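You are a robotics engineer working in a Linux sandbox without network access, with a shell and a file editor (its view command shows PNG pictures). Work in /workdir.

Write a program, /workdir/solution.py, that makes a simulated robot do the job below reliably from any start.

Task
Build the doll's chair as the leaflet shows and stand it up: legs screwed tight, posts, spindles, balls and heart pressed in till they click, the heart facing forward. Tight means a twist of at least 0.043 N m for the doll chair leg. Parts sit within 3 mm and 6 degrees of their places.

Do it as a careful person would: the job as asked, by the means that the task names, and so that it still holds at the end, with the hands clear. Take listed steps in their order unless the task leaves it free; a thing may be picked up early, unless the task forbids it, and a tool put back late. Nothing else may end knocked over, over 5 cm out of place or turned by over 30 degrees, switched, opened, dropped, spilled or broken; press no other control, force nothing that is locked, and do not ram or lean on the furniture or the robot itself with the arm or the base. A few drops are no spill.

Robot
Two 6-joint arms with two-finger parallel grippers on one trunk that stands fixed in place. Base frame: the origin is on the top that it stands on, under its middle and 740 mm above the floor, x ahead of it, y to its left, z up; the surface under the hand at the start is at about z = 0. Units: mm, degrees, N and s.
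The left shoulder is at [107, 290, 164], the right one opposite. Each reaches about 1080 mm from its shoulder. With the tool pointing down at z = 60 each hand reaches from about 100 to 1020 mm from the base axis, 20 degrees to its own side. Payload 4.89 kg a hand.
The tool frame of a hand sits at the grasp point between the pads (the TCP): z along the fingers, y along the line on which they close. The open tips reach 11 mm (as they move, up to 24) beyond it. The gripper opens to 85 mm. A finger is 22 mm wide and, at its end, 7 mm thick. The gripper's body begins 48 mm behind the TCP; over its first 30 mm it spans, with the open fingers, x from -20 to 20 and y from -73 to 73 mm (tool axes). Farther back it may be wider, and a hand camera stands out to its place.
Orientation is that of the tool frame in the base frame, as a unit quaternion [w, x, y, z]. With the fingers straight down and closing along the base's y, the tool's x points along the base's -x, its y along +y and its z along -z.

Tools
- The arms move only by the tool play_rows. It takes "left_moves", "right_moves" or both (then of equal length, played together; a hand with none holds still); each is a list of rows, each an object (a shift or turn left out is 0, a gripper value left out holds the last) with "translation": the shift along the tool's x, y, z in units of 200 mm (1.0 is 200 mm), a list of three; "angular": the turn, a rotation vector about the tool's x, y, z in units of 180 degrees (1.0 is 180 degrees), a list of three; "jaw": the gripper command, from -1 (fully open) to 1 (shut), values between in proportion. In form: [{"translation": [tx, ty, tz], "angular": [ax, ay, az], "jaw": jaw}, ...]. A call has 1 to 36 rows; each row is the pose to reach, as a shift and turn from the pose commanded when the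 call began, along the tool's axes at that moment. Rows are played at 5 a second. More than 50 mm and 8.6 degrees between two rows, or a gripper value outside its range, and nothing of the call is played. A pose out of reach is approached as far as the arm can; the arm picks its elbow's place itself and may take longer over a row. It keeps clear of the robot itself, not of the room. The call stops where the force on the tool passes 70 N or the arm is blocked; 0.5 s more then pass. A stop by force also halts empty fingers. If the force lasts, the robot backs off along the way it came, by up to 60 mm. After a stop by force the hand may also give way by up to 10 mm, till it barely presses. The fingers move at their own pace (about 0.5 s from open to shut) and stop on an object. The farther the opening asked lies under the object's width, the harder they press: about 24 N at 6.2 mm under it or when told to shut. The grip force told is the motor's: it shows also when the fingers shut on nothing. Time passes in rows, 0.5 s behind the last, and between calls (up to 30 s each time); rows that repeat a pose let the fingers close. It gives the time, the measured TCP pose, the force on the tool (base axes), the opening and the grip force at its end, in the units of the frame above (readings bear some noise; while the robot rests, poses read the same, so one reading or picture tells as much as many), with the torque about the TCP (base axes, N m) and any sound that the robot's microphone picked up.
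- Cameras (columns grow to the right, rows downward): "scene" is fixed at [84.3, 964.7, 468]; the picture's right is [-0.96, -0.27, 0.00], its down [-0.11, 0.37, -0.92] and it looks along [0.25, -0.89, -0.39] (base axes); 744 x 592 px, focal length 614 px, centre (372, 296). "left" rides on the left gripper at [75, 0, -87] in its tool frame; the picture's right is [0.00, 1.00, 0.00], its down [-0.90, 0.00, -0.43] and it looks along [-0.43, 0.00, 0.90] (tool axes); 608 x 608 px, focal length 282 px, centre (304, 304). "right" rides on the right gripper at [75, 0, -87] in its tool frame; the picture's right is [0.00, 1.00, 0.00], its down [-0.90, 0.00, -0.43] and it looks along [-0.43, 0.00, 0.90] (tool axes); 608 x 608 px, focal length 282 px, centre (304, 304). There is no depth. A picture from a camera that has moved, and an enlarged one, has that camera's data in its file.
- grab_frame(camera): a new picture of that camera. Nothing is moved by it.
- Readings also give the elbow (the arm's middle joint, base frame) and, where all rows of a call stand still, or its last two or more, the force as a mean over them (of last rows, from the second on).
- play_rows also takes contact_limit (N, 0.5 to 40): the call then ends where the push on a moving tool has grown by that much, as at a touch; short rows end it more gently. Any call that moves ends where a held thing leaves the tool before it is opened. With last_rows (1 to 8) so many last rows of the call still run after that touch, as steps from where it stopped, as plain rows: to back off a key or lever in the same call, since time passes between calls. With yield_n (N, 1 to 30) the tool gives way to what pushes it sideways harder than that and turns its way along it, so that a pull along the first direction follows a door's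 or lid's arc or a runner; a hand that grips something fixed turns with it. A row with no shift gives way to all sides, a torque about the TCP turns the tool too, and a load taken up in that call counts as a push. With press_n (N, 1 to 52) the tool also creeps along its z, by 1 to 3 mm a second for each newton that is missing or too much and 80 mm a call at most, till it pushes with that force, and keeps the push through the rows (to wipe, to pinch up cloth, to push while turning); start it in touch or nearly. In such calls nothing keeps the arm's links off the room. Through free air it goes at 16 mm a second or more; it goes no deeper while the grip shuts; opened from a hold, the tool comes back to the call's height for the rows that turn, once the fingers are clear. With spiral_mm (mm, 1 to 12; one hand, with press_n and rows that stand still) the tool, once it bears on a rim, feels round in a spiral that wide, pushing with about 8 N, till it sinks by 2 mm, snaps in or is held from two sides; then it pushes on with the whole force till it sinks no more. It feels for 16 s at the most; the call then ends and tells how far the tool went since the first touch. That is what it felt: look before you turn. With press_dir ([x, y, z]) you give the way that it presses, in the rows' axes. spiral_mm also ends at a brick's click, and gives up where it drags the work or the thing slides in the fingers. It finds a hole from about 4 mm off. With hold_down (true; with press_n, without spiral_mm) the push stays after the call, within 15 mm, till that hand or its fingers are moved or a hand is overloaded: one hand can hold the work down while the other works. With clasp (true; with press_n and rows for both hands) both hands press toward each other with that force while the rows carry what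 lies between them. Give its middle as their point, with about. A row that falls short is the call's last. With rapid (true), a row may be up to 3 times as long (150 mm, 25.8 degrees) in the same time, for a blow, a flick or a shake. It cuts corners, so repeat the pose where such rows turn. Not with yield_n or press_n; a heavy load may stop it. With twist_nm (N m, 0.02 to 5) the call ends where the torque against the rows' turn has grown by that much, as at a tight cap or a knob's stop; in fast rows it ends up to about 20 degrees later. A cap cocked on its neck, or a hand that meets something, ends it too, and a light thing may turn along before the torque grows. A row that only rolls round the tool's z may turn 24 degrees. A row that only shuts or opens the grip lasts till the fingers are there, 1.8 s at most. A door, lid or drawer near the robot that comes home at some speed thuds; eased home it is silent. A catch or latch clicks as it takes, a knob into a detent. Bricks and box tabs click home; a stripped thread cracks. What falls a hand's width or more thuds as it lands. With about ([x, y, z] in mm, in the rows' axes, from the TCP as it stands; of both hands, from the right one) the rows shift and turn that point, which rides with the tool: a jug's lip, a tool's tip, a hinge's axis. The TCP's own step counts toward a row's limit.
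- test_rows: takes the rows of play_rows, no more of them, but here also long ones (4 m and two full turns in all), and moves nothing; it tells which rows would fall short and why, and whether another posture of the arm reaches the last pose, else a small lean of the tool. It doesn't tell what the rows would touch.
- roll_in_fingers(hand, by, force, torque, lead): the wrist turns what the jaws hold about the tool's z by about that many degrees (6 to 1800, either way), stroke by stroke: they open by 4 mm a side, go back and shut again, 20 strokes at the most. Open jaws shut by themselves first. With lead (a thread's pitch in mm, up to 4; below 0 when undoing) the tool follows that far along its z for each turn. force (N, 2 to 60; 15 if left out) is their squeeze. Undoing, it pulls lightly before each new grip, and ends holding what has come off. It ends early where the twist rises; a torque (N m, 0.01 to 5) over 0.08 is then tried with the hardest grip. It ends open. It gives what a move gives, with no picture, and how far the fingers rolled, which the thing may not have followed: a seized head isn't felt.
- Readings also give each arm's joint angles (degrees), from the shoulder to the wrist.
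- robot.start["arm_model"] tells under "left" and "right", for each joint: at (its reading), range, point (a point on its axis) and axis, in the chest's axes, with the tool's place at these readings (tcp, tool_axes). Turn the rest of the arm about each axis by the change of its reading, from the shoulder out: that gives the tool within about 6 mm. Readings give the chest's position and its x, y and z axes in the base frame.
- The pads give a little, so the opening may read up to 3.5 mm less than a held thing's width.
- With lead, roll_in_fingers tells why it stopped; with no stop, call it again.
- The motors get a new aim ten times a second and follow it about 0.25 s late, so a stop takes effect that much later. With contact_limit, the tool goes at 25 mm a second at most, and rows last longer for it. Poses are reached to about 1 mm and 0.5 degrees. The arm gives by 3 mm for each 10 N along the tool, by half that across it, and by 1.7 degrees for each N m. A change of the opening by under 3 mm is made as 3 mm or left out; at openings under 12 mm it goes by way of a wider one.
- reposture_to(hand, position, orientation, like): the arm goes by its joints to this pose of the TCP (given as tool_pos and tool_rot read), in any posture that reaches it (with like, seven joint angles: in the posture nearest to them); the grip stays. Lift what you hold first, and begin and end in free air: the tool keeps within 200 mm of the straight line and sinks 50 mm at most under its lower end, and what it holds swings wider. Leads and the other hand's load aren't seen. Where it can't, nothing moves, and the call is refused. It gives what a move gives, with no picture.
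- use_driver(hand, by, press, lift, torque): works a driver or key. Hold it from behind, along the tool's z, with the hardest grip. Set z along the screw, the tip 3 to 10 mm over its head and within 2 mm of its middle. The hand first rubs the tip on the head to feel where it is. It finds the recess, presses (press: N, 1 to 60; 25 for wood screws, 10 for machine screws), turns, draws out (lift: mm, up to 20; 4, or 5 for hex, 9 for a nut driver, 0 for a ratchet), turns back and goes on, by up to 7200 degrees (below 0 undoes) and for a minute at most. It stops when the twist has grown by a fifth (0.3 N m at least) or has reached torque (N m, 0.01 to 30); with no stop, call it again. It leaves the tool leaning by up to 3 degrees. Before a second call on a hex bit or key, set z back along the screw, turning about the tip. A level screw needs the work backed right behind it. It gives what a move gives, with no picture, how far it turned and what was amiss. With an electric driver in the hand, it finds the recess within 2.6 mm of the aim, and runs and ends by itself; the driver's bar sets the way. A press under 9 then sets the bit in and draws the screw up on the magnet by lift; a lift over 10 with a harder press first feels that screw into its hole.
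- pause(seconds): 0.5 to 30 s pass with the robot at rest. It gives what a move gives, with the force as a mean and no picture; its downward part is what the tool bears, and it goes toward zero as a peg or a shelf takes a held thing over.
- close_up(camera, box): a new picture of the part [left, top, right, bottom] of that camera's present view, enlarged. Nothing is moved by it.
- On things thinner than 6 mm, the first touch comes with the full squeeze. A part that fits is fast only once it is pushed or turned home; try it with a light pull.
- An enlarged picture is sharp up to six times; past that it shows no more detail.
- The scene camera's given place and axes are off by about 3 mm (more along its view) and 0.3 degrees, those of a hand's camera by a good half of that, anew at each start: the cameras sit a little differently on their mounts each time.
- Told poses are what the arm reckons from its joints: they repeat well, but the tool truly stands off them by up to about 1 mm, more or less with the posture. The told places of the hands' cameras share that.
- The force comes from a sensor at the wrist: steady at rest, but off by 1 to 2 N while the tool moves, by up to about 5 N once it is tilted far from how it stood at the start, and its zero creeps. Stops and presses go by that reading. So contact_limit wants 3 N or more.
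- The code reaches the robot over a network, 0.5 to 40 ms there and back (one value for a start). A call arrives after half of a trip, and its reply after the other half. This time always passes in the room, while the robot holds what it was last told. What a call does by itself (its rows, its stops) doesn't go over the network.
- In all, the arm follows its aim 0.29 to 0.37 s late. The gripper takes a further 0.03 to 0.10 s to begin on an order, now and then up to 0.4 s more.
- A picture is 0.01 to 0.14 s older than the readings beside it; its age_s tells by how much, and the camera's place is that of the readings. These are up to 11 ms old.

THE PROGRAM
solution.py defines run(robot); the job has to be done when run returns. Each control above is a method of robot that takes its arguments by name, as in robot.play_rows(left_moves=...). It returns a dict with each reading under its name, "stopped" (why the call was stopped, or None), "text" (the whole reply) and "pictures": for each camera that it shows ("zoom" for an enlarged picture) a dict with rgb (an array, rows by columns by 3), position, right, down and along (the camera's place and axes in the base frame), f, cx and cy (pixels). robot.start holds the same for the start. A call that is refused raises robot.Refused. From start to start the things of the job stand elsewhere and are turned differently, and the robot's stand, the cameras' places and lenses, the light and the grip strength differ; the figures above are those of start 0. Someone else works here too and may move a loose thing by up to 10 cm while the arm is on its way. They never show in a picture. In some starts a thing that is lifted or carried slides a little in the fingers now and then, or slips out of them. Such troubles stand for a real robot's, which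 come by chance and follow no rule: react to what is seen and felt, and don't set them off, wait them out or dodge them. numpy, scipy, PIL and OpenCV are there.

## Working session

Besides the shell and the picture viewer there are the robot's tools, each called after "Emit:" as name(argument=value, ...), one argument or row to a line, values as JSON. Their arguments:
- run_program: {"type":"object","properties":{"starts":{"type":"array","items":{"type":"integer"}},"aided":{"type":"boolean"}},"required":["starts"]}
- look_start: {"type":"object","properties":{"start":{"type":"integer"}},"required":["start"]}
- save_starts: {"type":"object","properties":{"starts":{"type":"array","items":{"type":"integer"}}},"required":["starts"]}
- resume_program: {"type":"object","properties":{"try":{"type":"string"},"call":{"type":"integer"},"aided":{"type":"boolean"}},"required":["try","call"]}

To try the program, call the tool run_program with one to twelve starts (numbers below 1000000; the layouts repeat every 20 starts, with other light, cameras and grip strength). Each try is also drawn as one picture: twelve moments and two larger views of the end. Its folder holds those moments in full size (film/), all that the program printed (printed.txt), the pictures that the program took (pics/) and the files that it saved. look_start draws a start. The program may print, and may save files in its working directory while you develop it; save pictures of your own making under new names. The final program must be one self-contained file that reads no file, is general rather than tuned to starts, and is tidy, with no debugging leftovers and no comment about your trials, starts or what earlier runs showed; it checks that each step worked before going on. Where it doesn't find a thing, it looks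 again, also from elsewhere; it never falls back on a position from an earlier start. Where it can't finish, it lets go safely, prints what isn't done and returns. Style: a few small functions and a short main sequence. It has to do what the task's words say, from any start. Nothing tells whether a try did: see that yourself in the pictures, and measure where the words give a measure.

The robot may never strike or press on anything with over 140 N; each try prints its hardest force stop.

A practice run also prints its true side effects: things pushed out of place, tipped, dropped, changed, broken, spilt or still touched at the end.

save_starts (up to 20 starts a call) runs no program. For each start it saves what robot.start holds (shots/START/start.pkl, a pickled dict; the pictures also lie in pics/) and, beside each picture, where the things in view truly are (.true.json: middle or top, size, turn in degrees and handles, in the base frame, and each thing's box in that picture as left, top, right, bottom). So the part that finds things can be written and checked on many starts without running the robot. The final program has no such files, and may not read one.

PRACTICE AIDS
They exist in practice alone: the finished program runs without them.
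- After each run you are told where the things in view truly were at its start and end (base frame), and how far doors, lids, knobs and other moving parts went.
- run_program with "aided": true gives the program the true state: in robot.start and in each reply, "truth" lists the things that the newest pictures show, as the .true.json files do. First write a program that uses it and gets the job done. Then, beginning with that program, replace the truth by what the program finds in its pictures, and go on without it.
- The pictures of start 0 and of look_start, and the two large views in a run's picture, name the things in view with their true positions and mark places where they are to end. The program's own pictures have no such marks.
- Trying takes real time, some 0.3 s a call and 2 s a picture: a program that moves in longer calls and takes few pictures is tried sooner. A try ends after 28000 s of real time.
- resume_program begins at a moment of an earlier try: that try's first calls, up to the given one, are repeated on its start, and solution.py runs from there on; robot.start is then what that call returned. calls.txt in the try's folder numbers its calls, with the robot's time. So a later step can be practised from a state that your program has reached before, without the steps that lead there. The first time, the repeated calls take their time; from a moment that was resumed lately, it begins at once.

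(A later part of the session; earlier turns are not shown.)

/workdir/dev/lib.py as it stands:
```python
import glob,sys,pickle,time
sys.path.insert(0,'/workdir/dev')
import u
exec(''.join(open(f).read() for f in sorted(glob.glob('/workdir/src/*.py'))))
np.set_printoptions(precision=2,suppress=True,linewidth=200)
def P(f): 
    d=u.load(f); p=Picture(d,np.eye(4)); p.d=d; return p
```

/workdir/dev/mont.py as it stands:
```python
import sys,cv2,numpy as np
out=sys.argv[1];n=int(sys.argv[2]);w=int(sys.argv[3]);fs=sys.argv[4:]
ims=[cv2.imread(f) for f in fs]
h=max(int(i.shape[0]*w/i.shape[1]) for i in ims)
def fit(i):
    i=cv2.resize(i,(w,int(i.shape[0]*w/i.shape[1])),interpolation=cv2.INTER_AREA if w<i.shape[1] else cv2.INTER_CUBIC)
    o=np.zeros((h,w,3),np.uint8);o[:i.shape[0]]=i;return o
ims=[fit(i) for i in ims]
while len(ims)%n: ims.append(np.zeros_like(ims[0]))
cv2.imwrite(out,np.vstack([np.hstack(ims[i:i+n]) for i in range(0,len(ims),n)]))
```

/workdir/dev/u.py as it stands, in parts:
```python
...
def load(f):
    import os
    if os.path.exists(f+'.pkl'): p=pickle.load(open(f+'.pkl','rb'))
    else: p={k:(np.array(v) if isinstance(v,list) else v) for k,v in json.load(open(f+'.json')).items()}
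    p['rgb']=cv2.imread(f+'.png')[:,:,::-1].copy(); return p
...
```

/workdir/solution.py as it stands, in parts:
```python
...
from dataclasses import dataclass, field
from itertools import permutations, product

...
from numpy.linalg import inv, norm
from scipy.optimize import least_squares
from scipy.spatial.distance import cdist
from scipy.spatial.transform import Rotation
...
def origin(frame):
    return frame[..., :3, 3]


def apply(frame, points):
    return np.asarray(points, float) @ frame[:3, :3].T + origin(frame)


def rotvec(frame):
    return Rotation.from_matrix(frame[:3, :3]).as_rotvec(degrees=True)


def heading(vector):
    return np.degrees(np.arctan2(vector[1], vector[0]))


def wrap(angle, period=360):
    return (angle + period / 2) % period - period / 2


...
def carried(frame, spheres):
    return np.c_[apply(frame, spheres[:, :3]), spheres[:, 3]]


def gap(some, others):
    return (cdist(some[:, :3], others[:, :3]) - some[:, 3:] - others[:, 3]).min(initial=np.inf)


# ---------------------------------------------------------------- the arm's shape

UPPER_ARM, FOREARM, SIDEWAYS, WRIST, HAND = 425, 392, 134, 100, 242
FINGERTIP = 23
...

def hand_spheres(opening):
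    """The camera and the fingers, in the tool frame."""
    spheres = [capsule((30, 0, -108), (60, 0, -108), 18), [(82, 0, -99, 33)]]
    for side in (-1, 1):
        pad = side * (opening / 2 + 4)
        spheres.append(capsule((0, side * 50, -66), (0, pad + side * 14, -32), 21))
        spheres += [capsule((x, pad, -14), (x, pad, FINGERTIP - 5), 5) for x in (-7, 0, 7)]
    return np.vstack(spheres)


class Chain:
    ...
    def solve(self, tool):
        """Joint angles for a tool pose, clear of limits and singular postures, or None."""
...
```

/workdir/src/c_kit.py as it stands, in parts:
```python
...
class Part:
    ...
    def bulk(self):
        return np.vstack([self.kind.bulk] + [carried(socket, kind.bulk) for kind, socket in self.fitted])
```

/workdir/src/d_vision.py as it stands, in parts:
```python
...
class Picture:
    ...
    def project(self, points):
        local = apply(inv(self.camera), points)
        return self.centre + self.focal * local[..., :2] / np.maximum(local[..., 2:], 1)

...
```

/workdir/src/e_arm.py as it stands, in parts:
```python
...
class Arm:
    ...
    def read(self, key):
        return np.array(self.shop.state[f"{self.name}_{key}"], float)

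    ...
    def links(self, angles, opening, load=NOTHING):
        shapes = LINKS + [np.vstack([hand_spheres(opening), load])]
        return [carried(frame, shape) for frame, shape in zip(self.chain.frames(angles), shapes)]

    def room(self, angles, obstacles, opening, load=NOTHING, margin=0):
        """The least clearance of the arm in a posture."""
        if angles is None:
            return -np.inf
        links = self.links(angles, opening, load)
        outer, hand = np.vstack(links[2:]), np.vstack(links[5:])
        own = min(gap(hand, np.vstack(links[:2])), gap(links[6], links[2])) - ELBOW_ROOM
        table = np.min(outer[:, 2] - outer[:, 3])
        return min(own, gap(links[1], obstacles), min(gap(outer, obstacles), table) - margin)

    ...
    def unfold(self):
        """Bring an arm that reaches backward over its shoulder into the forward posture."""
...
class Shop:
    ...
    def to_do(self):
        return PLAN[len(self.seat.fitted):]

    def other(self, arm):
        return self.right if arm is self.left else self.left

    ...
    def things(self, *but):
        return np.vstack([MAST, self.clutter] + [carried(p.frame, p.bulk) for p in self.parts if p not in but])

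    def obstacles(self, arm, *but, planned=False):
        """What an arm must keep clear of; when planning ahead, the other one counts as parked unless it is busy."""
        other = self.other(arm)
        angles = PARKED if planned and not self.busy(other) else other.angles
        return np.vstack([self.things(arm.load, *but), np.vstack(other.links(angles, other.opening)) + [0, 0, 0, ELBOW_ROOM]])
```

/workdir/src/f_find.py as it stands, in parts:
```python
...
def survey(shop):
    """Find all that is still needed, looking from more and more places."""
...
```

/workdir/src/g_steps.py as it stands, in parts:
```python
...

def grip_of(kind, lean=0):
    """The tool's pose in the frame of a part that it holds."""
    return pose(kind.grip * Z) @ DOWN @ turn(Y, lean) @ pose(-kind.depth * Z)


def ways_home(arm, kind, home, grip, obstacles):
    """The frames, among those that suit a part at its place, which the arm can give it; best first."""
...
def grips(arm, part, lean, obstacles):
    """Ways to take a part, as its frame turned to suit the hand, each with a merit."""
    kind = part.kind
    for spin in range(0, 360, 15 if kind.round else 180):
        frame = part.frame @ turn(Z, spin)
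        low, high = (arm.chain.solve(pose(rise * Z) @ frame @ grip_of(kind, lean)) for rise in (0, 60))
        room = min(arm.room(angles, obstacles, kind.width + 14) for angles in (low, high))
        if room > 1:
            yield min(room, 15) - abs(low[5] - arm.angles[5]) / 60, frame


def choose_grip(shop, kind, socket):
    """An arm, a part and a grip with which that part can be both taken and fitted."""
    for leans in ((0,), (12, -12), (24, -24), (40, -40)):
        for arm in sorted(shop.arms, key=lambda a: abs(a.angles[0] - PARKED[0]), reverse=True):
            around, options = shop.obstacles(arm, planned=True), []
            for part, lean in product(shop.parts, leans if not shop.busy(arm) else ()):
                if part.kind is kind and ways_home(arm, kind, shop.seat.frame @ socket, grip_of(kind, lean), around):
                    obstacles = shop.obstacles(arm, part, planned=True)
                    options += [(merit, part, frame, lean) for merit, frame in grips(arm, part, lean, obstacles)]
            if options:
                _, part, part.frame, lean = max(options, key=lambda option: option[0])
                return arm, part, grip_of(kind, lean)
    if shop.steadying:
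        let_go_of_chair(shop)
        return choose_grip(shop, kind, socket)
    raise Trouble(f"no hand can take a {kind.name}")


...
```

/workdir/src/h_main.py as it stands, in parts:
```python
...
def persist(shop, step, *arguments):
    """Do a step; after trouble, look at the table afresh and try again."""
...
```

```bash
    last = IN_THE_AIR @ stand @ grip
    angles = arm.chain.solve(last)
    roll = 180 * (1 if angles is None else np.sign(angles[5]) * arm.chain.mirror[1, 1])
    return [last @ turn(Z, -share * roll) for share in np.linspace(0, 1, 7)], roll


def stand_room(shop, stand, grip, things):
    """The least clearance while the left hand takes the chair over, turns it and sets it down at a place."""
    arm = shop.left
    room = arm.room(arm.chain.solve(stand @ grip), things, 30)
    if room > 0:
        way, _ = roll_way(arm, stand, grip)
        chair = carried(inv(grip), shop.seat.bulk)
        rooms = [arm.room(arm.chain.solve(tool), things, 20, chair) for tool in way]
        rooms += [arm.room(arm.chain.solve(tool @ pose(-55 * Z)), things, 50) for tool in (way[-1], stand @ grip)]
        room = min(room, gap(carried(stand, shop.seat.bulk), things), *rooms)
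    return room


def can_finish(shop, stand, grip):
    """Whether each part can be taken and fitted with the chair at a place."""
    holder = np.vstack(shop.left.links(shop.left.chain.solve(stand @ grip), 18)) + [0, 0, 0, ELBOW_ROOM]
    chair = carried(stand, Part(SEAT, stand, PLAN).bulk)
    around = np.vstack([shop.things(shop.seat), holder])
    if not all(ways_home(shop.right, POST, stand @ socket, grip_of(POST), around) for kind, socket in PLAN if kind is POST):
        return False
    for part in shop.parts:
        if part.kind.grip:
            things = shop.things(shop.seat, part)
            free, hindered = (any(any(grips(arm, part, 0, obstacles)) for arm in shop.arms)
                              for obstacles in (things, np.vstack([things, chair + [0, 0, 0, 8]])))
            if free and not hindered:
                return False
    return True


def choose_stand(shop):
    """Where the chair is to stand, its back toward the robot, and how the left hand holds it there."""
    things, options = shop.things(shop.seat), []
    for place, yaw, grip in product(lattice(range(220, 480, 25), range(-60, 380, 25)), range(50, 130, 10), EDGE_GRIPS):
        stand = flat(place, yaw) @ STANDING
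        room = stand_room(shop, stand, grip, things)
        if room > 8:
            options.append((min(room, 28) - norm(origin(stand - shop.seat.frame)[:2]) / 25, stand, grip))
    for _, stand, grip in sorted(options, key=lambda option: -option[0]):
        if can_finish(shop, stand, grip):
            return stand, grip
    raise Trouble("there is no room to stand the chair")


def lift_by_leg(shop, meeting, taker):
    """The right hand brings the upturned chair to where the left hand can take it."""
    arm, seat, options = shop.use(shop.right), shop.seat, []
    others = shop.obstacles(arm, seat)
    taker = np.vstack(shop.left.links(shop.left.chain.solve(taker), 60)) + [0, 0, 0, ELBOW_ROOM]
    for (_, socket), spin in product(PLAN[:2], (90, 270)):
        grip = socket @ turn(Z, heading(origin(inv(socket))) + spin) @ grip_of(LEG)
        rooms = [arm.room(arm.chain.solve(frame @ grip), obstacles, 32) for frame, obstacles in
                 ((seat.frame, others), (pose(80 * Z) @ seat.frame, others), (meeting, taker), (pose(60 * Z) @ meeting, taker))]
        options.append((min(*rooms, 20) - norm(origin(socket)) / 10, grip))
    grip = max(options, key=lambda option: option[0])[1]
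    arm.travel(pose(80 * Z) @ seat.frame @ grip, opening=32)
    sight_chair(shop, arm)
    arm.move(pose(50 * Z) @ seat.frame @ grip, rest=0)
    if arm.move(seat.frame @ grip, step=5, rest=2, contact_limit=6):
        raise Trouble("a finger met something at the chair's leg")
    arm.grasp(seat, LEG.width)
    arm.shift(30 * Z, step=5, rest=0)
    arm.travel(meeting @ grip)


def stand_up(shop):
    stand, grip = choose_stand(shop)
    giver, taker, seat = shop.right, shop.left, shop.seat
    way, roll = roll_way(taker, stand, grip)
    lift_by_leg(shop, way[-1] @ inv(grip), way[-1])
    taker.travel(way[-1] @ pose(-55 * Z), opening=60)
    if taker.move(way[-1], step=5, contact_limit=5):
        raise Trouble("the left hand met the seat")
    taker.grasp(seat, SEAT.width)
    giver.release(16)
    giver.shift(60 * Z, step=20, rest=0)
    giver.park()
    taker.hold = inv(grip)
    taker.roll(roll, step=8)
    taker.move(pose(12 * Z) @ stand @ grip, step=20)
    if not taker.shift(-20 * Z, step=2, rest=0, contact_limit=4):
        raise Trouble("the chair did not meet the table")
    taker.load, shop.steadying, seat.frame = None, taker, stand


def let_go_of_chair(shop):
    arm, shop.steadying = shop.steadying, None
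    if arm:
        shop.use(arm).release(25)
        arm.move(arm.here @ pose(-55 * Z), step=15)
        arm.park()


E
cat > src/h_main.py <<'E'
# ---------------------------------------------------------------- the job


def persist(shop, step, *arguments):
    """Do a step; after trouble, look at the table afresh and try again."""
    for _ in range(RETRIES):
        try:
            return step(shop, *arguments)
        except Trouble as trouble:
            print(f"{trouble}; looking again")
            survey(shop)
    return step(shop, *arguments)


RETRIES = 1


def build(shop):
    for arm in shop.arms:
        arm.unfold()
    survey(shop)
    for arm in (shop.right, shop.left):
        persist(shop, calibrate, arm)
    while shop.to_do[0][0] is LEG:
        persist(shop, fit)
    persist(shop, stand_up)
    while shop.to_do:
        persist(shop, fit)


def run(robot):
    shop = Shop(robot)
    try:
        build(shop)
        print("The chair is built.")
    except (Trouble, robot.Refused) as trouble:
        print(f"Stopped: {trouble}. Not fitted: {', '.join(kind.name for kind, _ in shop.to_do)}.")
    let_go_of_chair(shop)
    for arm in shop.arms:
        arm.park()
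E
cat > dev/t5.py <<'E'
# offline planning check on true layouts
from lib import *
import json
KN={'seat':SEAT,'leg':LEG,'post':POST,'spindle':SPINDLE,'rail':RAIL,'finial':BALL,'heart':HEART}
class Fake:
    def __init__(s,st): s.start=st
    def grab_frame(s,camera): return s.start
def world(i):
    st=pickle.load(open(f'/workdir/shots/{i}/start.pkl','rb')); shop=Shop(Fake(st)); T={}
    for f in glob.glob(f'/workdir/shots/{i}/pics/*.true.json'):
        for t in json.load(open(f))['things']: T[t['name'],tuple(t['centre'])]=t
    for t in T.values():
        k=KN.get(t['name'].split()[-1])
        if k is SEAT: shop.seat.frame=flat(at(t['centre'],0),t['yaw'])@UPTURNED; shop.parts.append(shop.seat)
        elif k: shop.parts.append(Part(k,flat(at(t['centre'],t['foot_top_z'][0]),t['yaw'])))
    L=np.array([origin(p.frame) for p in shop.parts if p.kind is LEG]); shop.parts.append(Part(LEG_HOLDER,flat(at(L.mean(0),0),heading(L[1]-L[0]))))
    Q=np.array([origin(p.frame) for p in shop.parts if p.kind is POST]); shop.parts.append(Part(ROD_HOLDER,flat(at(Q.mean(0),0),heading(Q[1]-Q[0]))@pose(-25*Y)))
    for n in('left','right'): st[n+'_joint angles']=np.insert(PARKED+(n=='left'),2,0)
    return shop
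if __name__=='__main__':
  for i in map(int,sys.argv[1:]):
    shop=world(i); t0=time.time(); out=[]
    rings=np.array([origin(shop.seat.frame@s) for k,s in PLAN[:4]]); rods=np.array([origin(p.frame) for p in shop.parts if p.kind in(POST,SPINDLE)])
    out.append(f'ring-rod {cdist(rings[:,:2],rods[:,:2]).min():.0f}')
    for n,(kind,socket) in enumerate(PLAN):
        try:
            if n==4:
                stand,grip=choose_stand(shop); out.append(f'| {origin(shop.seat.frame)[:2]}->{origin(stand)[:2]} {heading(stand[:,0]):.0f} side{grip[1,0]:.0f} room{stand_room(shop,stand,grip,shop.things(shop.seat)):.0f}|')
                shop.seat.frame=stand; shop.steadying=shop.left; shop.state['left_joint angles']=np.insert(shop.left.chain.solve(stand@grip),2,0); shop.state['left_grip_width']=18
            import lib
            def lg(shop): shop.steadying=None; shop.state['left_joint angles']=np.insert(PARKED,2,0); out.append('letgo')
            lib.let_go_of_chair=lg
            if not any(p.kind is kind for p in shop.parts): out.append('?')
            else:
                arm,part,g=choose_grip(shop,kind,socket); shop.parts.remove(part); out.append(f"{kind.name[0]}{arm.name[0].upper()}{np.degrees(np.arccos(-g[2,2])):.0f}".rstrip('0') if g[2,2]<-.999 else f"{kind.name[0]}{arm.name[0].upper()}{np.degrees(np.arccos(-g[2,2])):.0f}")
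        except Trouble as e: out.append(f'!!{e} {[origin(p.frame)[:2].tolist() for p in shop.parts if p.kind is kind]}')
        shop.seat.fitted.append((kind,socket))
    print(i,f'{time.time()-t0:.0f}s',*out,flush=True)
E
cd dev; export OPENBLAS_NUM_THREADS=1; (python3 t5.py 0 1 2 3 4 5 6 7 8 9 > o1.txt 2>&1 & python3 t5.py 10 11 12 13 14 15 16 17 18 19 > o2.txt 2>&1; wait); cat o1.txt o2.txt
```

```text
0 30s ring-rod 86 lL lL lL lR | [283.  86.]->[245.  90.] 60 side-1 room38| pR pR sR sR sR sR sR tR letgo bL ? hL
1 65s ring-rod 79 lL lL lL lL !!there is no room to stand the chair [[353.0, -70.0], [301.0, -144.0]] !!no hand can take a post [[353.0, -70.0], [301.0, -144.0]] !!no hand can take a spindle [[327.0, -107.0], [325.0, -23.0], [299.0, -60.0], [273.0, -97.0], [248.0, -134.0]] !!no hand can take a spindle [[327.0, -107.0], [325.0, -23.0], [299.0, -60.0], [273.0, -97.0], [248.0, -134.0]] !!no hand can take a spindle [[327.0, -107.0], [325.0, -23.0], [299.0, -60.0], [273.0, -97.0], [248.0, -134.0]] !!no hand can take a spindle [[327.0, -107.0], [325.0, -23.0], [299.0, -60.0], [273.0, -97.0], [248.0, -134.0]] !!no hand can take a spindle [[327.0, -107.0], [325.0, -23.0], [299.0, -60.0], [273.0, -97.0], [248.0, -134.0]] !!no hand can take a top rail [[434.0, -68.0]] !!no hand can take a ball [[359.0, 321.0], [453.0, 140.0]] !!no hand can take a ball [[359.0, 321.0], [453.0, 140.0]] !!no hand can take a heart [[200.0, 96.0]]
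2 26s ring-rod 154 lL lL lL lL | [346.  37.]->[320.  40.] 60 side1 room38| pR pR sR sR sR sR sR tR letgo bL bL hL
3 26s ring-rod 210 lL lL lL lL | [398.  85.]->[395.  65.] 50 side1 room38| pR pR sR sR sR sR sR tR bR letgo bR hR
4 28s ring-rod 108 lL lL lL lR | [323.  18.]->[220.  65.] 60 side1 room28| pR pR sR sR sR sR sR tR bR letgo bR hL
5 30s ring-rod 150 lL lL lL lL | [400. 141.]->[395. 190.] 80 side1 room31| pR pR sR sR sR sR sR tR bR bR24 hR
6 26s ring-rod 118 lL lL lL lL | [352.  95.]->[345.  90.] 60 side1 room35| pR pR sR sR sR sR sR tR bR40 letgo bL hL
7 25s ring-rod 128 lL lL lL lL | [324. -12.]->[320. -10.] 50 side1 room38| pR pR sR sR sR sR sR tR letgo bL bL hL
8 25s ring-rod 104 lL lL lL lL | [340.  67.]->[345.  65.] 60 side1 room35| pR pR sR sR sR sR sR tR letgo bL bL hL
9 27s ring-rod 148 lL lL lL lL | [388. -20.]->[395. -10.] 50 side1 room38| pR pR sR sR sR sR sR12 tR bR12 letgo bL hL
10 31s ring-rod 83 lL lL lL lL | [274. -35.]->[295. -35.] 60 side1 room37| pR pR sR sR sR sR sR24 tR bR letgo bL hL
11 30s ring-rod 112 lL lL lL lL | [361.  58.]->[345.  40.] 80 side1 room29| pR pR sR sR sR sR sR tR bR24 letgo bL hL
12 35s ring-rod 138 lL lL lL lL !!there is no room to stand the chair [[358.0, -4.0], [407.0, -80.0]] !!no hand can take a post [[358.0, -4.0], [407.0, -80.0]] !!no hand can take a spindle [[382.0, -42.0], [304.0, -13.0], [328.0, -50.0], [353.0, -88.0], [377.0, -126.0]] !!no hand can take a spindle [[382.0, -42.0], [304.0, -13.0], [328.0, -50.0], [353.0, -88.0], [377.0, -126.0]] !!no hand can take a spindle [[382.0, -42.0], [304.0, -13.0], [328.0, -50.0], [353.0, -88.0], [377.0, -126.0]] !!no hand can take a spindle [[382.0, -42.0], [304.0, -13.0], [328.0, -50.0], [353.0, -88.0], [377.0, -126.0]] !!no hand can take a spindle [[382.0, -42.0], [304.0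, -13.0], [328.0, -50.0], [353.0, -88.0], [377.0, -126.0]] !!no hand can take a top rail [[486.0, 145.0]] !!no hand can take a ball [[219.0, 261.0], [376.0, 303.0]] !!no hand can take a ball [[219.0, 261.0], [376.0, 303.0]] !!no hand can take a heart [[267.0, 207.0]]
13 26s ring-rod 167 lL lL lR lL24 | [398. 289.]->[395. 240.] 90 side1 room29| pR pR sR sR sR sR sR letgo tL bL bL hL
14 26s ring-rod 162 lL lL lL lL | [374.  21.]->[370.  40.] 60 side1 room31| pR pR sR sR sR sR sR tR bR12 letgo bR hL
15 25s ring-rod 94 lL lL lL lL | [374.  24.]->[370.  15.] 70 side1 room30| pR pR sR sR sR sR sR tR bR24 letgo bL hL
16 29s ring-rod 109 lL lL lL lL | [381.  20.]->[345. -10.] 50 side1 room28| pR pR sR sR sR sR sR tR letgo bL bL hL
17 30s ring-rod 127 lL lL lL lR | [359.  68.]->[320.  40.] 50 side1 room29| pR pR sR sR sR sR sR tR bR letgo bR hL
18 26s ring-rod 151 lL lL lL lR | [352.  82.]->[345.  65.] 70 side1 room38| pR pR sR sR sR sR sR tR bR bR12 letgo hL
19 26s ring-rod 98 lL lL lL lR | [276.  -5.]->[445. 165.] 100 side1 room30| pR pR sR sR sR sR sR tR bR bR12 hR
```

```bash
cd /workdir; cat > dev/rep.py <<'E'
def rep(f,a,b,n=1):
    import glob
    f=glob.glob(f'/workdir/src/{f}_*.py')[0] if len(f)==1 else f
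    s=open(f).read(); assert s.count(a)>=1,(f,a); assert n==0 or s.count(a)==n,(s.count(a),a); open(f,'w').write(s.replace(a,b))
def fn(f,name,new):
    """replace a def (top-level or method) by new text"""
    import glob,re
    f=glob.glob(f'/workdir/src/{f}_*.py')[0]; s=open(f).read()
    m=re.search(r'^( *)def '+name+r'\(.*?\n(?=\n*(?:\Z|(?!\1 )(?!\n)))',s,re.S|re.M); assert m,name
    new=new.strip('\n')
    open(f,'w').write(s[:m.start()]+(new+'\n'+s[m.end():] if new else s[m.end():].lstrip('\n')))
E
cd dev; python3 - <<'E'
from rep import *
fn('a','gap','''
def gap(some, others):
    """The least distance between two sets of spheres; infinite if they are far apart."""
    low, high = (some[:, :3] - some[:, 3:]).min(0) - 40, (some[:, :3] + some[:, 3:]).max(0) + 40
    others = others[np.all((others[:, :3] + others[:, 3:] > low) & (others[:, :3] - others[:, 3:] < high), axis=1)]
    return (cdist(some[:, :3], others[:, :3]) - some[:, 3:] - others[:, 3]).min(initial=np.inf)
''')
rep('a','from itertools import permutations, product','from functools import cache\nfrom itertools import product')
rep('a','from scipy.optimize import least_squares\n','')
rep('b','def hand_spheres','@cache\ndef hand_spheres')
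rep('e','hand_spheres(opening)','hand_spheres(round(opening))')
rep('g','''a part


def grip_of''','''a part

LEANS = ((0,), (12, -12), (24, -24), (40, -40))  # of a hand that has no room to be upright


def grip_of''')
rep('g','for leans in ((0,), (12, -12), (24, -24), (40, -40)):','for leans in LEANS[:1] if shop.steadying and kind not in (POST, SPINDLE) else LEANS:')
rep('g','''        room = min(arm.room(angles, obstacles, kind.width + 14) for angles in (low, high))
        if room > 1:''','''        room = arm.room(low, obstacles, kind.width + 14)
        if room > 1 and arm.room(high, obstacles, kind.width + 14) > 1:''')
fn('g','can_finish','''
def can_take(shop, part, leans, chair=NOTHING):
    obstacles = np.vstack([shop.things(shop.seat, part), chair])
    return any(any(grips(arm, part, lean, obstacles)) for lean, arm in product(leans, shop.arms))


def can_finish(shop, stand, grip, parts, leans):
    """Whether the parts can still be taken, and the posts fitted, with the chair at a place."""
    chair = carried(stand, Part(SEAT, stand, PLAN).bulk) + [0, 0, 0, 5]
    if not all(can_take(shop, part, leans, chair) for part in sorted(parts, key=lambda p: norm(origin(p.frame - stand)))):
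        return False
    around = np.vstack([shop.things(shop.seat), shop.left.bulk(shop.left.chain.solve(stand @ grip))])
    return all(ways_home(shop.right, POST, stand @ socket, grip_of(POST), around) for kind, socket in PLAN if kind is POST)
''')
rep('g','''    for _, stand, grip in sorted(options, key=lambda option: -option[0]):
        if can_finish(shop, stand, grip):
            return stand, grip
''','''    for leans in accumulate(LEANS):
        parts = [part for part in shop.parts if part.kind.grip and can_take(shop, part, leans)]
        for _, stand, grip in sorted(options, key=lambda option: -option[0]):
            if can_finish(shop, stand, grip, parts, leans):
                return stand, grip
''')
rep('a','import product','import accumulate, product')
rep('g','range(220, 480, 25)','range(170, 480, 25)')
rep('g','''    arm = shop.left
    room = arm.room(arm.chain.solve(stand @ grip), things, 30)
    if room > 0:''','''    arm = shop.left
    room = gap(carried(stand, shop.seat.bulk), things)
    if room > 8:
        room = min(room, arm.room(arm.chain.solve(stand @ grip), things, 30))
    if room > 8:''')
rep('g','min(room, gap(carried(stand, shop.seat.bulk), things), *rooms)','min(room, *rooms)')
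rep('g','np.vstack(shop.left.links(shop.left.chain.solve(taker), 60)) + [0, 0, 0, ELBOW_ROOM]','shop.left.bulk(shop.left.chain.solve(taker))')
rep('e','np.vstack(other.links(angles, other.opening)) + [0, 0, 0, ELBOW_ROOM]','other.bulk(angles)')
rep('e','''    def room(self,''','''    def bulk(self, angles):
        """The space that the other arm must leave to this one."""
        return np.vstack(self.links(angles, 50)) + [0, 0, 0, ELBOW_ROOM]

    def room(self,''')
E
cat > footer.py <<'E'

# ======== dev logging
np.set_printoptions(precision=1,suppress=True,linewidth=200)
import time,pickle,sys
_D={'n':0,'truth':None,'shop':None,'t0':time.time(),'pic':0}
def _log(*a): print(f"[{_D['n']}|{_D['shop'].state['clock'] if _D['shop'] else 0:.0f}]",*a,flush=True)
class _Robot:
    def __init__(s,r): s.r=r; s.start=r.start; s.Refused=r.Refused
    def __getattr__(s,name):
        def f(**k):
            r=getattr(s.r,name)(**k); _D['n']+=1
            if r.get('truth') is not None: _D['truth']=r['truth']
            if name=='close_up':
                z=r['pictures']['zoom']; pickle.dump({**{a:b for a,b in z.items() if a!='rgb'},'truth':r.get('truth'),'hand':k['camera']},open(f"z{_D['n']:04d}.pkl",'wb'))
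                cv2.imwrite(f"z{_D['n']:04d}.png",z['rgb'][:,:,::-1])
            if name in('play_rows','reposture_to'):
                h='left' if 'left_moves' in k or k.get('hand')=='left' else 'right'
                extra=[l for l in r['text'].split('\n') if l and not l.startswith(('left_','right_','chest','clock','left joints','right joints'))]
                fr=sys._getframe(1); names=[]
                while fr and len(names)<6: names.append(fr.f_code.co_name); fr=fr.f_back
                names=[n for n in names if n not in('call','play','g','move','shift')][:2]
                _D['f'].write(f"[{_D['n']}|{r['clock']}] {h[0]} {'<'.join(names)} { {a:b for a,b in k.items() if 'moves' not in a and a!='press_dir'} or ''} p={r[h+'_tool_pos']} q6={r[h+'_joint angles'][6]} F={r[h+'_ft_force']} T={r[h+'_torque']} w={r[h+'_grip_width']} g={r[h+'_grasp_force']} {' | '.join(extra)}\n"); _D['f'].flush()
                if 'heard' in r['text'] or 'left the' in r['text']: _log('   ',names,[e for e in extra if 'heard' in e or 'left the' in e])
            return r
        return f
def _near(kind,frame):
    T=[t for t in _D['truth'] or [] if kind.name.split()[-1] in t['name'] and ('holder' in t['name'])==('holder' in kind.name)]
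    if not T: return ''
    top={'leg':110,'post':142,'spindle':138,'top rail':28,'ball':26,'heart':38,'seat':0}.get(kind.name,20)
    c=apply(frame,top/2*Z); t=min(T,key=lambda t:norm(t['centre']-c))
    return f"err={c-t['centre']} dyaw={0 if kind.round else wrap(heading(frame[:,0])-t['yaw'],180):.1f} tilt={t['tilt']}"
def _wrap(name,after):
    f=globals()[name]
    def g(*a,**k):
        t=time.time(); r=f(*a,**k); after(r,time.time()-t,*a,**k); return r
    globals()[name]=g
def _refined(r,dt,picture,outlines,frame,reach,*a,**k):
    _D['fit']=(r[1],origin(inv(frame)@r[0]),rotvec(inv(frame)@r[0]),r[0])
    if isinstance(picture,list): picture=picture[-1]
    im=picture.rgb[:,:,::-1].copy()
    for o in outlines:
        for p in picture.project(picture.rim(apply(r[0],o),60)[0]): cv2.circle(im,tuple(np.rint(p).clip(-999,2000).astype(int).tolist()),1,(0,255,0),-1)
    cv2.imwrite(f"o{_D['n']:04d}.jpg",im); pickle.dump((picture.camera,outlines,frame,reach,r),open(f"o{_D['n']:04d}.pkl",'wb'))
_wrap('refine',_refined)
_wrap('sight',lambda r,dt,arm,kind,frame,outlines,*a,**k:_log(' sight',arm.name[0],kind.name,len(outlines),'NONE' if r is None else '',f"s={_D['fit'][0]:.2f} d={_D['fit'][1]} r={_D['fit'][2]} at {origin(_D['fit'][3])}",_near(kind,_D['fit'][3])))
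def _surveyed(r,dt,shop):
    _log(f'survey {dt:.0f}s',len(shop.clutter),'; '.join(f"{p.kind.name[:4]} {origin(p.frame)[:2].round().astype(int)}" for p in shop.parts))
    pickle.dump((shop.clutter,[(p.kind.name,p.frame) for p in shop.parts]),open(f"survey{_D['n']}.pkl",'wb'))
_wrap('survey',_surveyed)
_wrap('calibrate',lambda r,dt,shop,arm:_log('calibrated',arm.name,np.round(origin(arm.correction),2).tolist()))
_wrap('choose_grip',lambda r,dt,*a,**k:_log(f'grip {dt:.0f}s',r[0].name,r[1].kind.name,origin(r[1].frame),f'lean {np.degrees(np.arccos(-r[2][2,2])):.0f}'))
_wrap('choose_stand',lambda r,dt,*a:_log(f'stand {dt:.0f}s',origin(r[0]),round(heading(r[0][:,0])),r[1][1,0]))
_feel=feel_in
def feel_in(arm,home,*a,**k):
    n=_D['n']; r=_feel(arm,home,*a,**k); _log(f" in after {(_D['n']-n)} calls, off",origin(inv(home)@arm.load.frame)); return r
def _save(r,dt,shop,*a,**k):
    _log('DONE',len(shop.seat.fitted),f"real {time.time()-_D['t0']:.0f}s")
    pickle.dump(dict(parts=[(p.kind.name,p.frame) for p in shop.parts],n=len(shop.seat.fitted),clutter=shop.clutter,steady=bool(shop.steadying),arms=[(a.aim,a.correction) for a in shop.arms]),open(f"state{_D['n']:04d}.pkl",'wb'))
_wrap('fit',_save); _wrap('stand_up',_save)
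_Shop=Shop
def Shop(robot):
    s=_D['shop']=_Shop(robot); return s
_run=run
RESUME=None
def run(robot):
    _D['f']=open('moves.txt','w')
    if RESUME:
        d=pickle.load(open(RESUME,'rb')); K={k.name:k for k in globals().values() if isinstance(k,Kind)}
        def prepare(shop):
            for n,f in d['parts']:
                if n=='seat': shop.seat.frame=f; shop.parts.append(shop.seat)
                else: shop.parts.append(Part(K[n],f))
            shop.seat.fitted=PLAN[:d['n']]; shop.clutter=d['clutter']; shop.steadying=shop.left if d['steady'] else None
            for a,(aim,c) in zip(shop.arms,d['arms']): a.aim,a.correction=aim,c
        globals()['prepare']=prepare
    _run(_Robot(robot))
E
python3 - <<'E'
from rep import *
fn('h','build','''
def prepare(shop):
    for arm in shop.arms:
        arm.unfold()
    survey(shop)
    for arm in (shop.right, shop.left):
        persist(shop, calibrate, arm)


def build(shop):
    prepare(shop)
    while shop.to_do[0][0] is LEG:
        persist(shop, fit)
    if shop.seat.frame[2, 2] < 0:
        persist(shop, stand_up)
    while shop.to_do:
        persist(shop, fit)
''')
E
cat > /workdir/dev/mk <<'E'
#!/bin/bash
# mk [final | resume-state-file]
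cd /workdir; cat src/*.py > solution.py
if [ "$1" != final ]; then cat dev/footer.py >> solution.py; [ -n "$1" ] && sed -i "s#^RESUME=None#RESUME='/workdir/$1'#" solution.py; fi
python3 -m py_compile solution.py && wc -l solution.py
E
chmod +x mk; ./mk; export OPENBLAS_NUM_THREADS=1; (python3 t5.py 1 4 > o1.txt 2>&1 & python3 t5.py 12 19 > o2.txt 2>&1; wait); cat o1.txt o2.txt | cut -c1-250; df -h /workdir | tail -1
```

```text
1212 solution.py
1 32s ring-rod 79 lL lL lL lL | [341. 111.]->[170. -60.] 50 side1 room23| pR pR sR sR sR sR sR tR letgo bL bL hL
4 12s ring-rod 108 lL lL lL lR | [323.  18.]->[220.  65.] 60 side1 room28| pR pR sR sR sR sR sR tR bR letgo bR hL
12 9s ring-rod 138 lL lL lL lL | [380. 186.]->[170.  15.] 50 side1 room28| pR pR sR sR sR sR sR tR letgo bL bR hL
19 9s ring-rod 98 lL lL lL lR | [276.  -5.]->[445. 165.] 100 side1 room30| pR pR sR sR sR sR sR tR bR letgo bL hL
/dev/vda        252G  1.8G   80G   3% /
```

Emit:
run_program(
  starts=[6],
  aided=true,
)

```text
start 6: the program ran to its end; ended at 709 s after 368 calls; force stops 0; side effects: ch post is still touched; picture: runs/017_start6/film.png
truly, at the start (base frame, mm): doll chair seat middle [352.0, 95.0, 9.0], turned 84.0 degrees; chair top rail middle [396.0, -128.0, 14.0], turned 71.0 degrees; doll chair leg middle [289.0, 408.0, 65.0], turned -77.0 degrees; doll chair leg middle [302.0, 349.0, 65.0], turned -77.0 degrees; doll chair leg middle [348.0, 421.0, 65.0], turned -77.0 degrees; doll chair leg middle [361.0, 362.0, 65.0], turned -77.0 degrees; chair back post middle [229.0, -50.0, 81.0], turned 97.0 degrees; chair back post middle [240.0, -139.0, 81.0], turned 97.0 degrees; chair spindle middle [234.0, -95.0, 79.0], turned 97.0 degrees; chair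 spindle middle [176.0, -34.0, 79.0], turned 97.0 degrees; chair spindle middle [182.0, -79.0, 79.0], turned 97.0 degrees; chair spindle middle [188.0, -123.0, 79.0], turned 97.0 degrees; chair spindle middle [193.0, -168.0, 79.0], turned 97.0 degrees; chair ball finial middle [496.0, 319.0, 13.0], turned -120.0 degrees; chair ball finial middle [252.0, 248.0, 13.0], turned -159.0 degrees; wooden heart middle [500.0, 448.0, 19.0], turned -178.0 degrees
truly, at the end (base frame, mm): doll chair seat middle [343.0, 87.0, 109.0], turned 81.0 degrees; chair top rail middle [396.0, -128.0, 14.0], turned 71.0 degrees; doll chair leg middle [382.0, 25.0, 55.0], turned -56.0 degrees; doll chair leg middle [322.0, 146.0, 55.0], turned -56.0 degrees; doll chair leg middle [305.0, 37.0, 55.0], turned -56.0 degrees; chair back post middle [-20.0, -257.0, 443.0], turned -18.0 degrees; chair back post middle [298.0, 158.0, 179.0], turned 55.0 degrees; chair spindle middle [234.0, -95.0, 79.0], turned 97.0 degrees; chair spindle middle [176.0, -34.0, 79.0], turned 97.0 degrees; chair spindle middle [182.0, -79.0, 79.0], turned 97.0 degrees; chair spindle middle [188.0, -123.0, 79.0], turned 97.0 degrees; chair spindle middle [193.0, -168.0, 79.0], turned 97.0 degrees; chair ball finial middle [496.0, 319.0, 13.0], turned -120.0 degrees; chair ball finial middle [252.0, 248.0, 13.0], turned -159.0 degrees; wooden heart middle [500.0, 448.0, 19.0], turned -178.0 degrees
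 [352.2  92.8   9. ] err=[-0.8 -0.2  0. ] dyaw=0.2 tilt=180
[245|468]  sight l leg 1 NONE s=0.28 d=[ 1.1 -0.2 -0. ] r=[-0.  0.  0.] at [324.  167.2  21. ] err=[-0.9  0.3 -0. ] dyaw=0.0 tilt=179
[254|480]  in after 9 calls, off [-1.2  0.7  6. ]
[297|561] DONE 4 real 388s
[297|561] stand 7s [345.  90. 109.] 80 1.0
[300|576]  sight r seat 6  s=0.44 d=[1.6 1.6 0. ] r=[ 0.  -0.   0.2] at [354.1  94.2   9. ] err=[1.1 1.2 0. ] dyaw=0.0 tilt=180
[314|615] DONE 4 real 431s
[314|615] grip 0s right post [ 239.6 -136.6   10. ] lean 0
[316|618]  sight r post 2  s=0.38 d=[-1.5  0.7  0. ] r=[0. 0. 0.] at [ 239.2 -138.2   10. ] err=[-0.8  0.8  0. ] dyaw=0.0 tilt=0
[322|629]  sight r seat 9  s=0.43 d=[-4.3 -0.7  0. ] r=[0.  0.  0.5] at [345.   85.6 109. ] err=[ 2.  -1.4  0. ] dyaw=-0.5 tilt=0
[326|635]  sight r seat 1  s=0.88 d=[0.9 0.5 0. ] r=[0. 0. 0.] at [344.6  86.6 109. ] err=[ 1.6 -0.4  0. ] dyaw=-0.5 tilt=0
[327|635]  sight r post 1 NONE s=0.06 d=[-3.7 -3.3  0. ] r=[-0.  0.  0.] at [315.7 151.6 120.9] err=[ 3.5 -2.6 -0.1] dyaw=0.0 tilt=0
[330|640]  in after 3 calls, off [-0.2 -0.1  5.4]
[332|641]     ['press', 'press_home'] ['heard: snap']
[335|647] DONE 5 real 466s
[335|647] grip 0s right post [225.8 -47.7  10. ] lean 0
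[337|650]  sight r post 2  s=0.43 d=[-1.1 -1.8  0. ] r=[0. 0. 0.] at [227.7 -48.5  10. ] err=[-1.3  1.5  0. ] dyaw=0.0 tilt=0
[343|659]  sight r seat 9 NONE s=0.26 d=[-19.3  -1.1   0. ] r=[0.  0.  1.3] at [342.5  67.4 109. ] err=[ -0.5 -19.6   0. ] dyaw=0.9 tilt=0
the chair is not where it was; looking again
[354|680]  sight r top rail 1  s=0.76 d=[-1.6  0.5  0. ] r=[ 0.  0. -0.] at [ 395.  -127.3    0. ] err=[-1.   0.7  0. ] dyaw=0.1 tilt=0
[356|684]  sight r ball 1 NONE s=0.06 d=[-9.  8.  0.] r=[0. 0. 0.] at [513. 136.   0.] err=[  17. -183.    0.] dyaw=0.0 tilt=0
[358|686]  sight r ball 1 NONE s=0.21 d=[ 6.6 -5.4  0. ] r=[0. 0. 0.] at [628.6 -11.4   0. ] err=[ 132.6 -330.4    0. ] dyaw=0.0 tilt=0
[360|690]  sight r ball 1 NONE s=0.22 d=[ 0.9 -6.8  0. ] r=[0. 0. 0.] at [ 376.9 -356.8    0. ] err=[ 124.9 -604.8    0. ] dyaw=0.0 tilt=0
[362|692]  sight r ball 1 NONE s=0.21 d=[1.2 6.7 0. ] r=[0. 0. 0.] at [ 467.2 -273.3    0. ] err=[ 215.2 -521.3    0. ] dyaw=0.0 tilt=0
[364|695]  sight r ball 1 NONE s=0.28 d=[5.4 1.3 0. ] r=[0. 0. 0.] at [ 459.4 -418.7    0. ] err=[ 207.4 -666.7    0. ] dyaw=0.0 tilt=0
Stopped: the right hand cannot look at [502. 452.   0.]. Not fitted: post, spindle, spindle, spindle, spindle, spindle, top rail, ball, ball, heart.
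```

```bash
cd /workdir/runs/017_start6; head -48 printed.txt | cut -c1-170; grep -n "screw" moves.txt | sed -n '1,46p' | grep -E "twist|press_n': 12|press<|grasp" | cut -c1-175 | tail -22; python3 ../../dev/mont.py ../../dev/m.jpg 4 450 o0245.jpg o0316.jpg o0322.jpg o0327.jpg o0343.jpg o0300.jpg o0364.jpg o0326.jpg
```

```text
[25|50]  sight r top rail 1  s=0.68 d=[1.7 0.2 0. ] r=[ 0.  0. -0.] at [ 396.3 -126.3    0. ] err=[0.3 1.7 0. ] dyaw=0.1 tilt=0
[28|60]  sight l ball 1  s=0.85 d=[ 2.7 -1.5  0. ] r=[0. 0. 0.] at [250.7 244.5   0. ] err=[-1.3 -3.5  0. ] dyaw=0.0 tilt=0
[31|67]  sight r ball 1 NONE s=0.22 d=[ 2.3 -3.1  0. ] r=[0. 0. 0.] at [ 380.3 -353.1    0. ] err=[ 128.3 -601.1    0. ] dyaw=0.0 tilt=0
[34|75]  sight l ball 1 NONE s=0.26 d=[6.4 3.7 0. ] r=[0. 0. 0.] at [414.4 371.7   0. ] err=[-81.6  52.7   0. ] dyaw=0.0 tilt=0
[37|83]  sight r ball 1 NONE s=0.11 d=[-0.2 10.2  0. ] r=[0. 0. 0.] at [ 385.8 -395.8    0. ] err=[ 133.8 -643.8    0. ] dyaw=0.0 tilt=0
[39|85]  sight r ball 1  s=0.32 d=[ 6.9 -0.3  0. ] r=[0. 0. 0.] at [ 460.9 -420.3    0. ] err=[ 208.9 -668.3    0. ] dyaw=0.0 tilt=0
[42|94]  sight l heart 1  s=0.43 d=[ 7.3 -0.8  0. ] r=[ 0.   0.  -7.8] at [503.3 446.4   0. ] err=[ 3.3 -1.6 -0. ] dyaw=-0.4 tilt=0
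[42|94] survey 70s 430 leg  [320 388]; leg [344 423]; leg [355 364]; leg [285 412]; leg [296 353]; spin [208 -96]; post [226 -48]; post [ 240 -137]; spin [233 -92]; spin 
[45|104]  sight r seat 1  s=0.92 d=[-2.5  1.6  0. ] r=[ 0.  0. -0.] at [352.7  95.    9. ] err=[ 0.7 -0.   0. ] dyaw=-0.2 tilt=180
[47|108]  sight r seat 1  s=0.89 d=[ 0.8 -1.4  0. ] r=[ 0.  0. -0.] at [351.4  96.    9. ] err=[-0.6  1.   0. ] dyaw=-0.2 tilt=180
[49|113]  sight r seat 1  s=0.90 d=[-1.4 -0.2  0. ] r=[ 0.  0. -0.] at [351.   94.6   9. ] err=[-1.  -0.4  0. ] dyaw=-0.2 tilt=180
[49|113] calibrated right [-0.79, -0.44, -0.21]
[52|121]  sight l seat 1  s=0.83 d=[-3.4  1.6  0. ] r=[ 0.  0. -0.] at [352.2  91.    9. ] err=[ 0.2 -4.   0. ] dyaw=-0.2 tilt=180
[54|126]  sight l seat 1  s=0.80 d=[ 3.5 -5.3  0. ] r=[ 0.  0. -0.] at [347.3  95.1   9. ] err=[-4.7  0.1  0. ] dyaw=-0.2 tilt=180
[56|131]  sight l seat 1  s=0.85 d=[3.3 5.8 0. ] r=[ 0.  0. -0.] at [353.3  97.7   9. ] err=[1.3 2.7 0. ] dyaw=-0.2 tilt=180
[56|131] calibrated left [1.11, 3.3, 1.58]
[56|131] grip 0s left leg [355.1 364.2  10. ] lean 0
[58|134]  sight l leg 2  s=0.40 d=[-2.2  5.8  0. ] r=[0. 0. 0.] at [361.2 362.8  10. ] err=[0.2 0.8 0. ] dyaw=0.0 tilt=180
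[64|144]  sight l seat 6  s=0.57 d=[-3.2 -2.5  0. ] r=[-0.  -0.  -0.1] at [350.5  94.9   9. ] err=[-1.5 -0.1  0. ] dyaw=-0.1 tilt=180
[68|150]  sight l seat 1  s=0.89 d=[0.2 0.7 0. ] r=[-0. -0.  0.] at [351.1  95.    9. ] err=[-0.9  0.   0. ] dyaw=-0.1 tilt=180
[69|150]  sight l leg 1  s=0.35 d=[ 0.9 -1.1  0. ] r=[ 0.  0. -0.] at [360.5  39.6  21.1] err=[-0.5  0.8  0.1] dyaw=0.0 tilt=180
[72|154]  in after 3 calls, off [ 0.  -0.5  4.2]
[114|236] DONE 1 real 164s
[114|236] grip 0s left leg [296.2 352.9  10. ] lean 0
[116|239]  sight l leg 2  s=0.46 d=[-4.9 -5.7  0. ] r=[0. 0. 0.] at [301.5 347.6  10. ] err=[-0.5 -1.4  0. ] dyaw=0.0 tilt=180
[122|250]  sight l seat 6  s=0.60 d=[0.1 0.1 0. ] r=[-0.  -0.  -0.4] at [351.3  95.1   9. ] err=[-0.7  0.1  0. ] dyaw=0.4 tilt=180
[126|256]  sight l seat 1  s=0.81 d=[ 0.2 -0.2  0. ] r=[-0.  0. -0.] at [351.   95.4   9. ] err=[-1.   0.4  0. ] dyaw=0.4 tilt=180
[127|256]  sight l leg 1  s=0.31 d=[0.8 0.3 0. ] r=[-0.  0. -0.] at [310.9  51.9  21. ] err=[-1.1 -0.3  0. ] dyaw=0.0 tilt=180
[130|260]  in after 3 calls, off [ 0.4 -0.1  4.3]
[173|344] DONE 2 real 236s
[173|344] grip 0s left leg [343.8 423.1  10. ] lean 0
[175|348]  sight l leg 2  s=0.38 d=[-1.3 -4.5  0. ] r=[ 0.  0. -0.] at [346.8 419.5  10. ] err=[-1.2 -1.5  0. ] dyaw=0.0 tilt=180
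[181|358]  sight l seat 6  s=0.64 d=[-3.   2.5  0. ] r=[0.  0.  2.6] at [353.2  92.1   9. ] err=[0.2 0.1 0. ] dyaw=-0.2 tilt=180
[185|364]  sight l seat 1  s=0.79 d=[ 0.1 -0.7  0. ] r=[-0.  0.  0.] at [352.6  92.3   9. ] err=[-0.4  0.3  0. ] dyaw=-0.2 tilt=180
[186|364]  sight l leg 1  s=0.33 d=[ 0.4  0.3 -0. ] r=[-0.  0. -0.] at [405.8 139.8  21.2] err=[-1.5  0.3  0.2] dyaw=0.0 tilt=180
[191|371]  in after 5 calls, off [-0.4 -0.2  4.8]
[232|449] DONE 3 real 310s
[232|449] grip 0s left leg [284.9 411.8  10. ] lean 0
[234|452]  sight l leg 2  s=0.39 d=[-6.7 -2.8  0. ] r=[ 0.  0. -0.] at [288.9 405.7  10. ] err=[-0.1 -2.3  0. ] dyaw=0.0 tilt=180
[240|462]  sight l seat 6  s=0.58 d=[1.4 0.  0. ] r=[0.  0.  0.6] at [352.8  93.7   9. ] err=[-0.2  0.7  0. ] dyaw=0.2 tilt=180
[244|468]  sight l seat 1  s=0.81 d=[-0.9 -0.4  0. ] r=[-0. -0.  0.] at [352.2  92.8   9. ] err=[-0.8 -0.2  0. ] dyaw=0.2 tilt=180
[245|468]  sight l leg 1 NONE s=0.28 d=[ 1.1 -0.2 -0. ] r=[-0.  0.  0.] at [324.  167.2  21. ] err=[-0.9  0.3 -0. ] dyaw=0.0 tilt=179
[254|480]  in after 9 calls, off [-1.2  0.7  6. ]
[297|561] DONE 4 real 388s
[297|561] stand 7s [345.  90. 109.] 80 1.0
[300|576]  sight r seat 6  s=0.44 d=[1.6 1.6 0. ] r=[ 0.  -0.   0.2] at [354.1  94.2   9. ] err=[1.1 1.2 0. ] dyaw=0.0 tilt=180
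[314|615] DONE 4 real 431s
[314|615] grip 0s right post [ 239.6 -136.6   10. ] lean 0
42:[73|156.0] l press<screw {'press_n': 6} p=[376.1, 37.0, 106.2] q6=-151.6 F=[-1.3, 0.5, 5.7] T=[0.13, 0.03, 0.01] w=16.6 g=22.7 
43:[74|157.5] l press<screw {'press_n': 1} p=[376.1, 37.0, 106.2] q6=-151.6 F=[-0.5, 0.2, 1.3] T=[0.06, -0.04, 0.01] w=16.6 g=23.0 
48:[79|166.2] l grasp<screw  p=[375.6, 36.8, 112.3] q6=168.4 F=[-0.4, -0.9, 0.2] T=[0.01, -0.01, 0.0] w=16.6 g=23.0 
49:[80|171.3] l roll<screw {'press_n': 8, 'twist_nm': 0.06} p=[376.3, 36.9, 111.2] q6=-168.3 F=[0.3, -1.2, 8.0] T=[-0.03, 0.06, 0.03] w=16.6 g=23.3 
50:[81|172.8] l press<screw {'press_n': 1} p=[375.7, 37.9, 110.9] q6=-168.2 F=[0.6, -0.8, 0.6] T=[-0.01, 0.01, 0.0] w=16.6 g=22.6 
56:[87|182.6] l grasp<screw  p=[374.7, 36.8, 112.0] q6=168.0 F=[0.0, -0.5, -0.1] T=[0.05, -0.05, 0.0] w=15.8 g=22.6 
57:[88|187.3] l roll<screw {'press_n': 8, 'twist_nm': 0.06} p=[375.1, 37.0, 110.9] q6=-168.3 F=[-1.2, 1.3, 8.3] T=[-0.01, 0.09, 0.02] w=15.8 g=22.4 
58:[89|188.8] l press<screw {'press_n': 1} p=[375.0, 37.0, 110.9] q6=-168.3 F=[-0.1, 0.2, 1.1] T=[-0.02, -0.01, 0.0] w=15.8 g=22.5 
63:[94|197.3] l grasp<screw  p=[374.7, 37.8, 112.8] q6=168.1 F=[-0.2, -0.6, 0.4] T=[0.04, 0.01, -0.01] w=15.5 g=23.0 
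64:[95|201.6] l roll<screw {'press_n': 8, 'twist_nm': 0.06} p=[374.7, 37.6, 111.8] q6=-168.3 F=[-3.3, -0.9, 8.9] T=[0.09, 0.04, 0.01] w=15.5 g=22.7 
65:[96|203.1] l press<screw {'press_n': 1} p=[374.6, 37.6, 111.8] q6=-168.2 F=[0.0, -0.4, 0.6] T=[0.02, 0.0, -0.01] w=15.5 g=22.9 
71:[102|212.9] l grasp<screw  p=[374.8, 36.5, 111.9] q6=168.4 F=[0.3, -0.2, 1.0] T=[-0.02, -0.02, 0.01] w=15.8 g=22.3 
72:[103|217.1] l roll<screw {'press_n': 8, 'twist_nm': 0.06} p=[374.9, 36.7, 110.9] q6=-167.9 F=[-1.7, 0.7, 8.2] T=[0.07, 0.03, 0.02] w=15.8 g=23.3 
73:[104|218.6] l press<screw {'press_n': 1} p=[374.9, 36.7, 110.9] q6=-167.8 F=[-0.6, 0.0, 0.3] T=[0.02, -0.07, 0.0] w=15.8 g=23.2 
78:[109|227.1] l grasp<screw  p=[375.0, 37.5, 112.6] q6=167.6 F=[0.1, -0.2, -0.1] T=[-0.01, 0.0, 0.01] w=15.8 g=23.0 
79:[110|230.3] l roll<screw {'press_n': 8, 'twist_nm': 0.06} p=[375.2, 37.5, 112.3] q6=77.6 F=[0.2, 0.1, 0.8] T=[0.0, -0.03, -0.1] w=15.8 g=22.8 stopped in row 13 (left hand):
80:[111|231.8] l roll<screw {'press_n': 12} p=[375.3, 37.4, 112.1] q6=70.3 F=[-2.7, 1.6, 10.6] T=[0.08, 0.01, 0.09] w=15.8 g=22.8 
96:[131|261.6] l press<screw {'press_n': 6} p=[297.8, 44.7, 106.3] q6=64.8 F=[-1.6, 0.7, 6.5] T=[0.11, -0.02, 0.03] w=16.6 g=23.2 
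97:[132|263.1] l press<screw {'press_n': 1} p=[297.7, 44.8, 106.3] q6=64.8 F=[-0.4, -0.3, 1.6] T=[0.1, -0.05, 0.03] w=16.6 g=22.7 
102:[137|269.4] l grasp<screw  p=[297.6, 45.6, 112.0] q6=167.8 F=[-0.1, -0.5, 0.5] T=[0.04, -0.02, -0.02] w=16.6 g=22.6 
```

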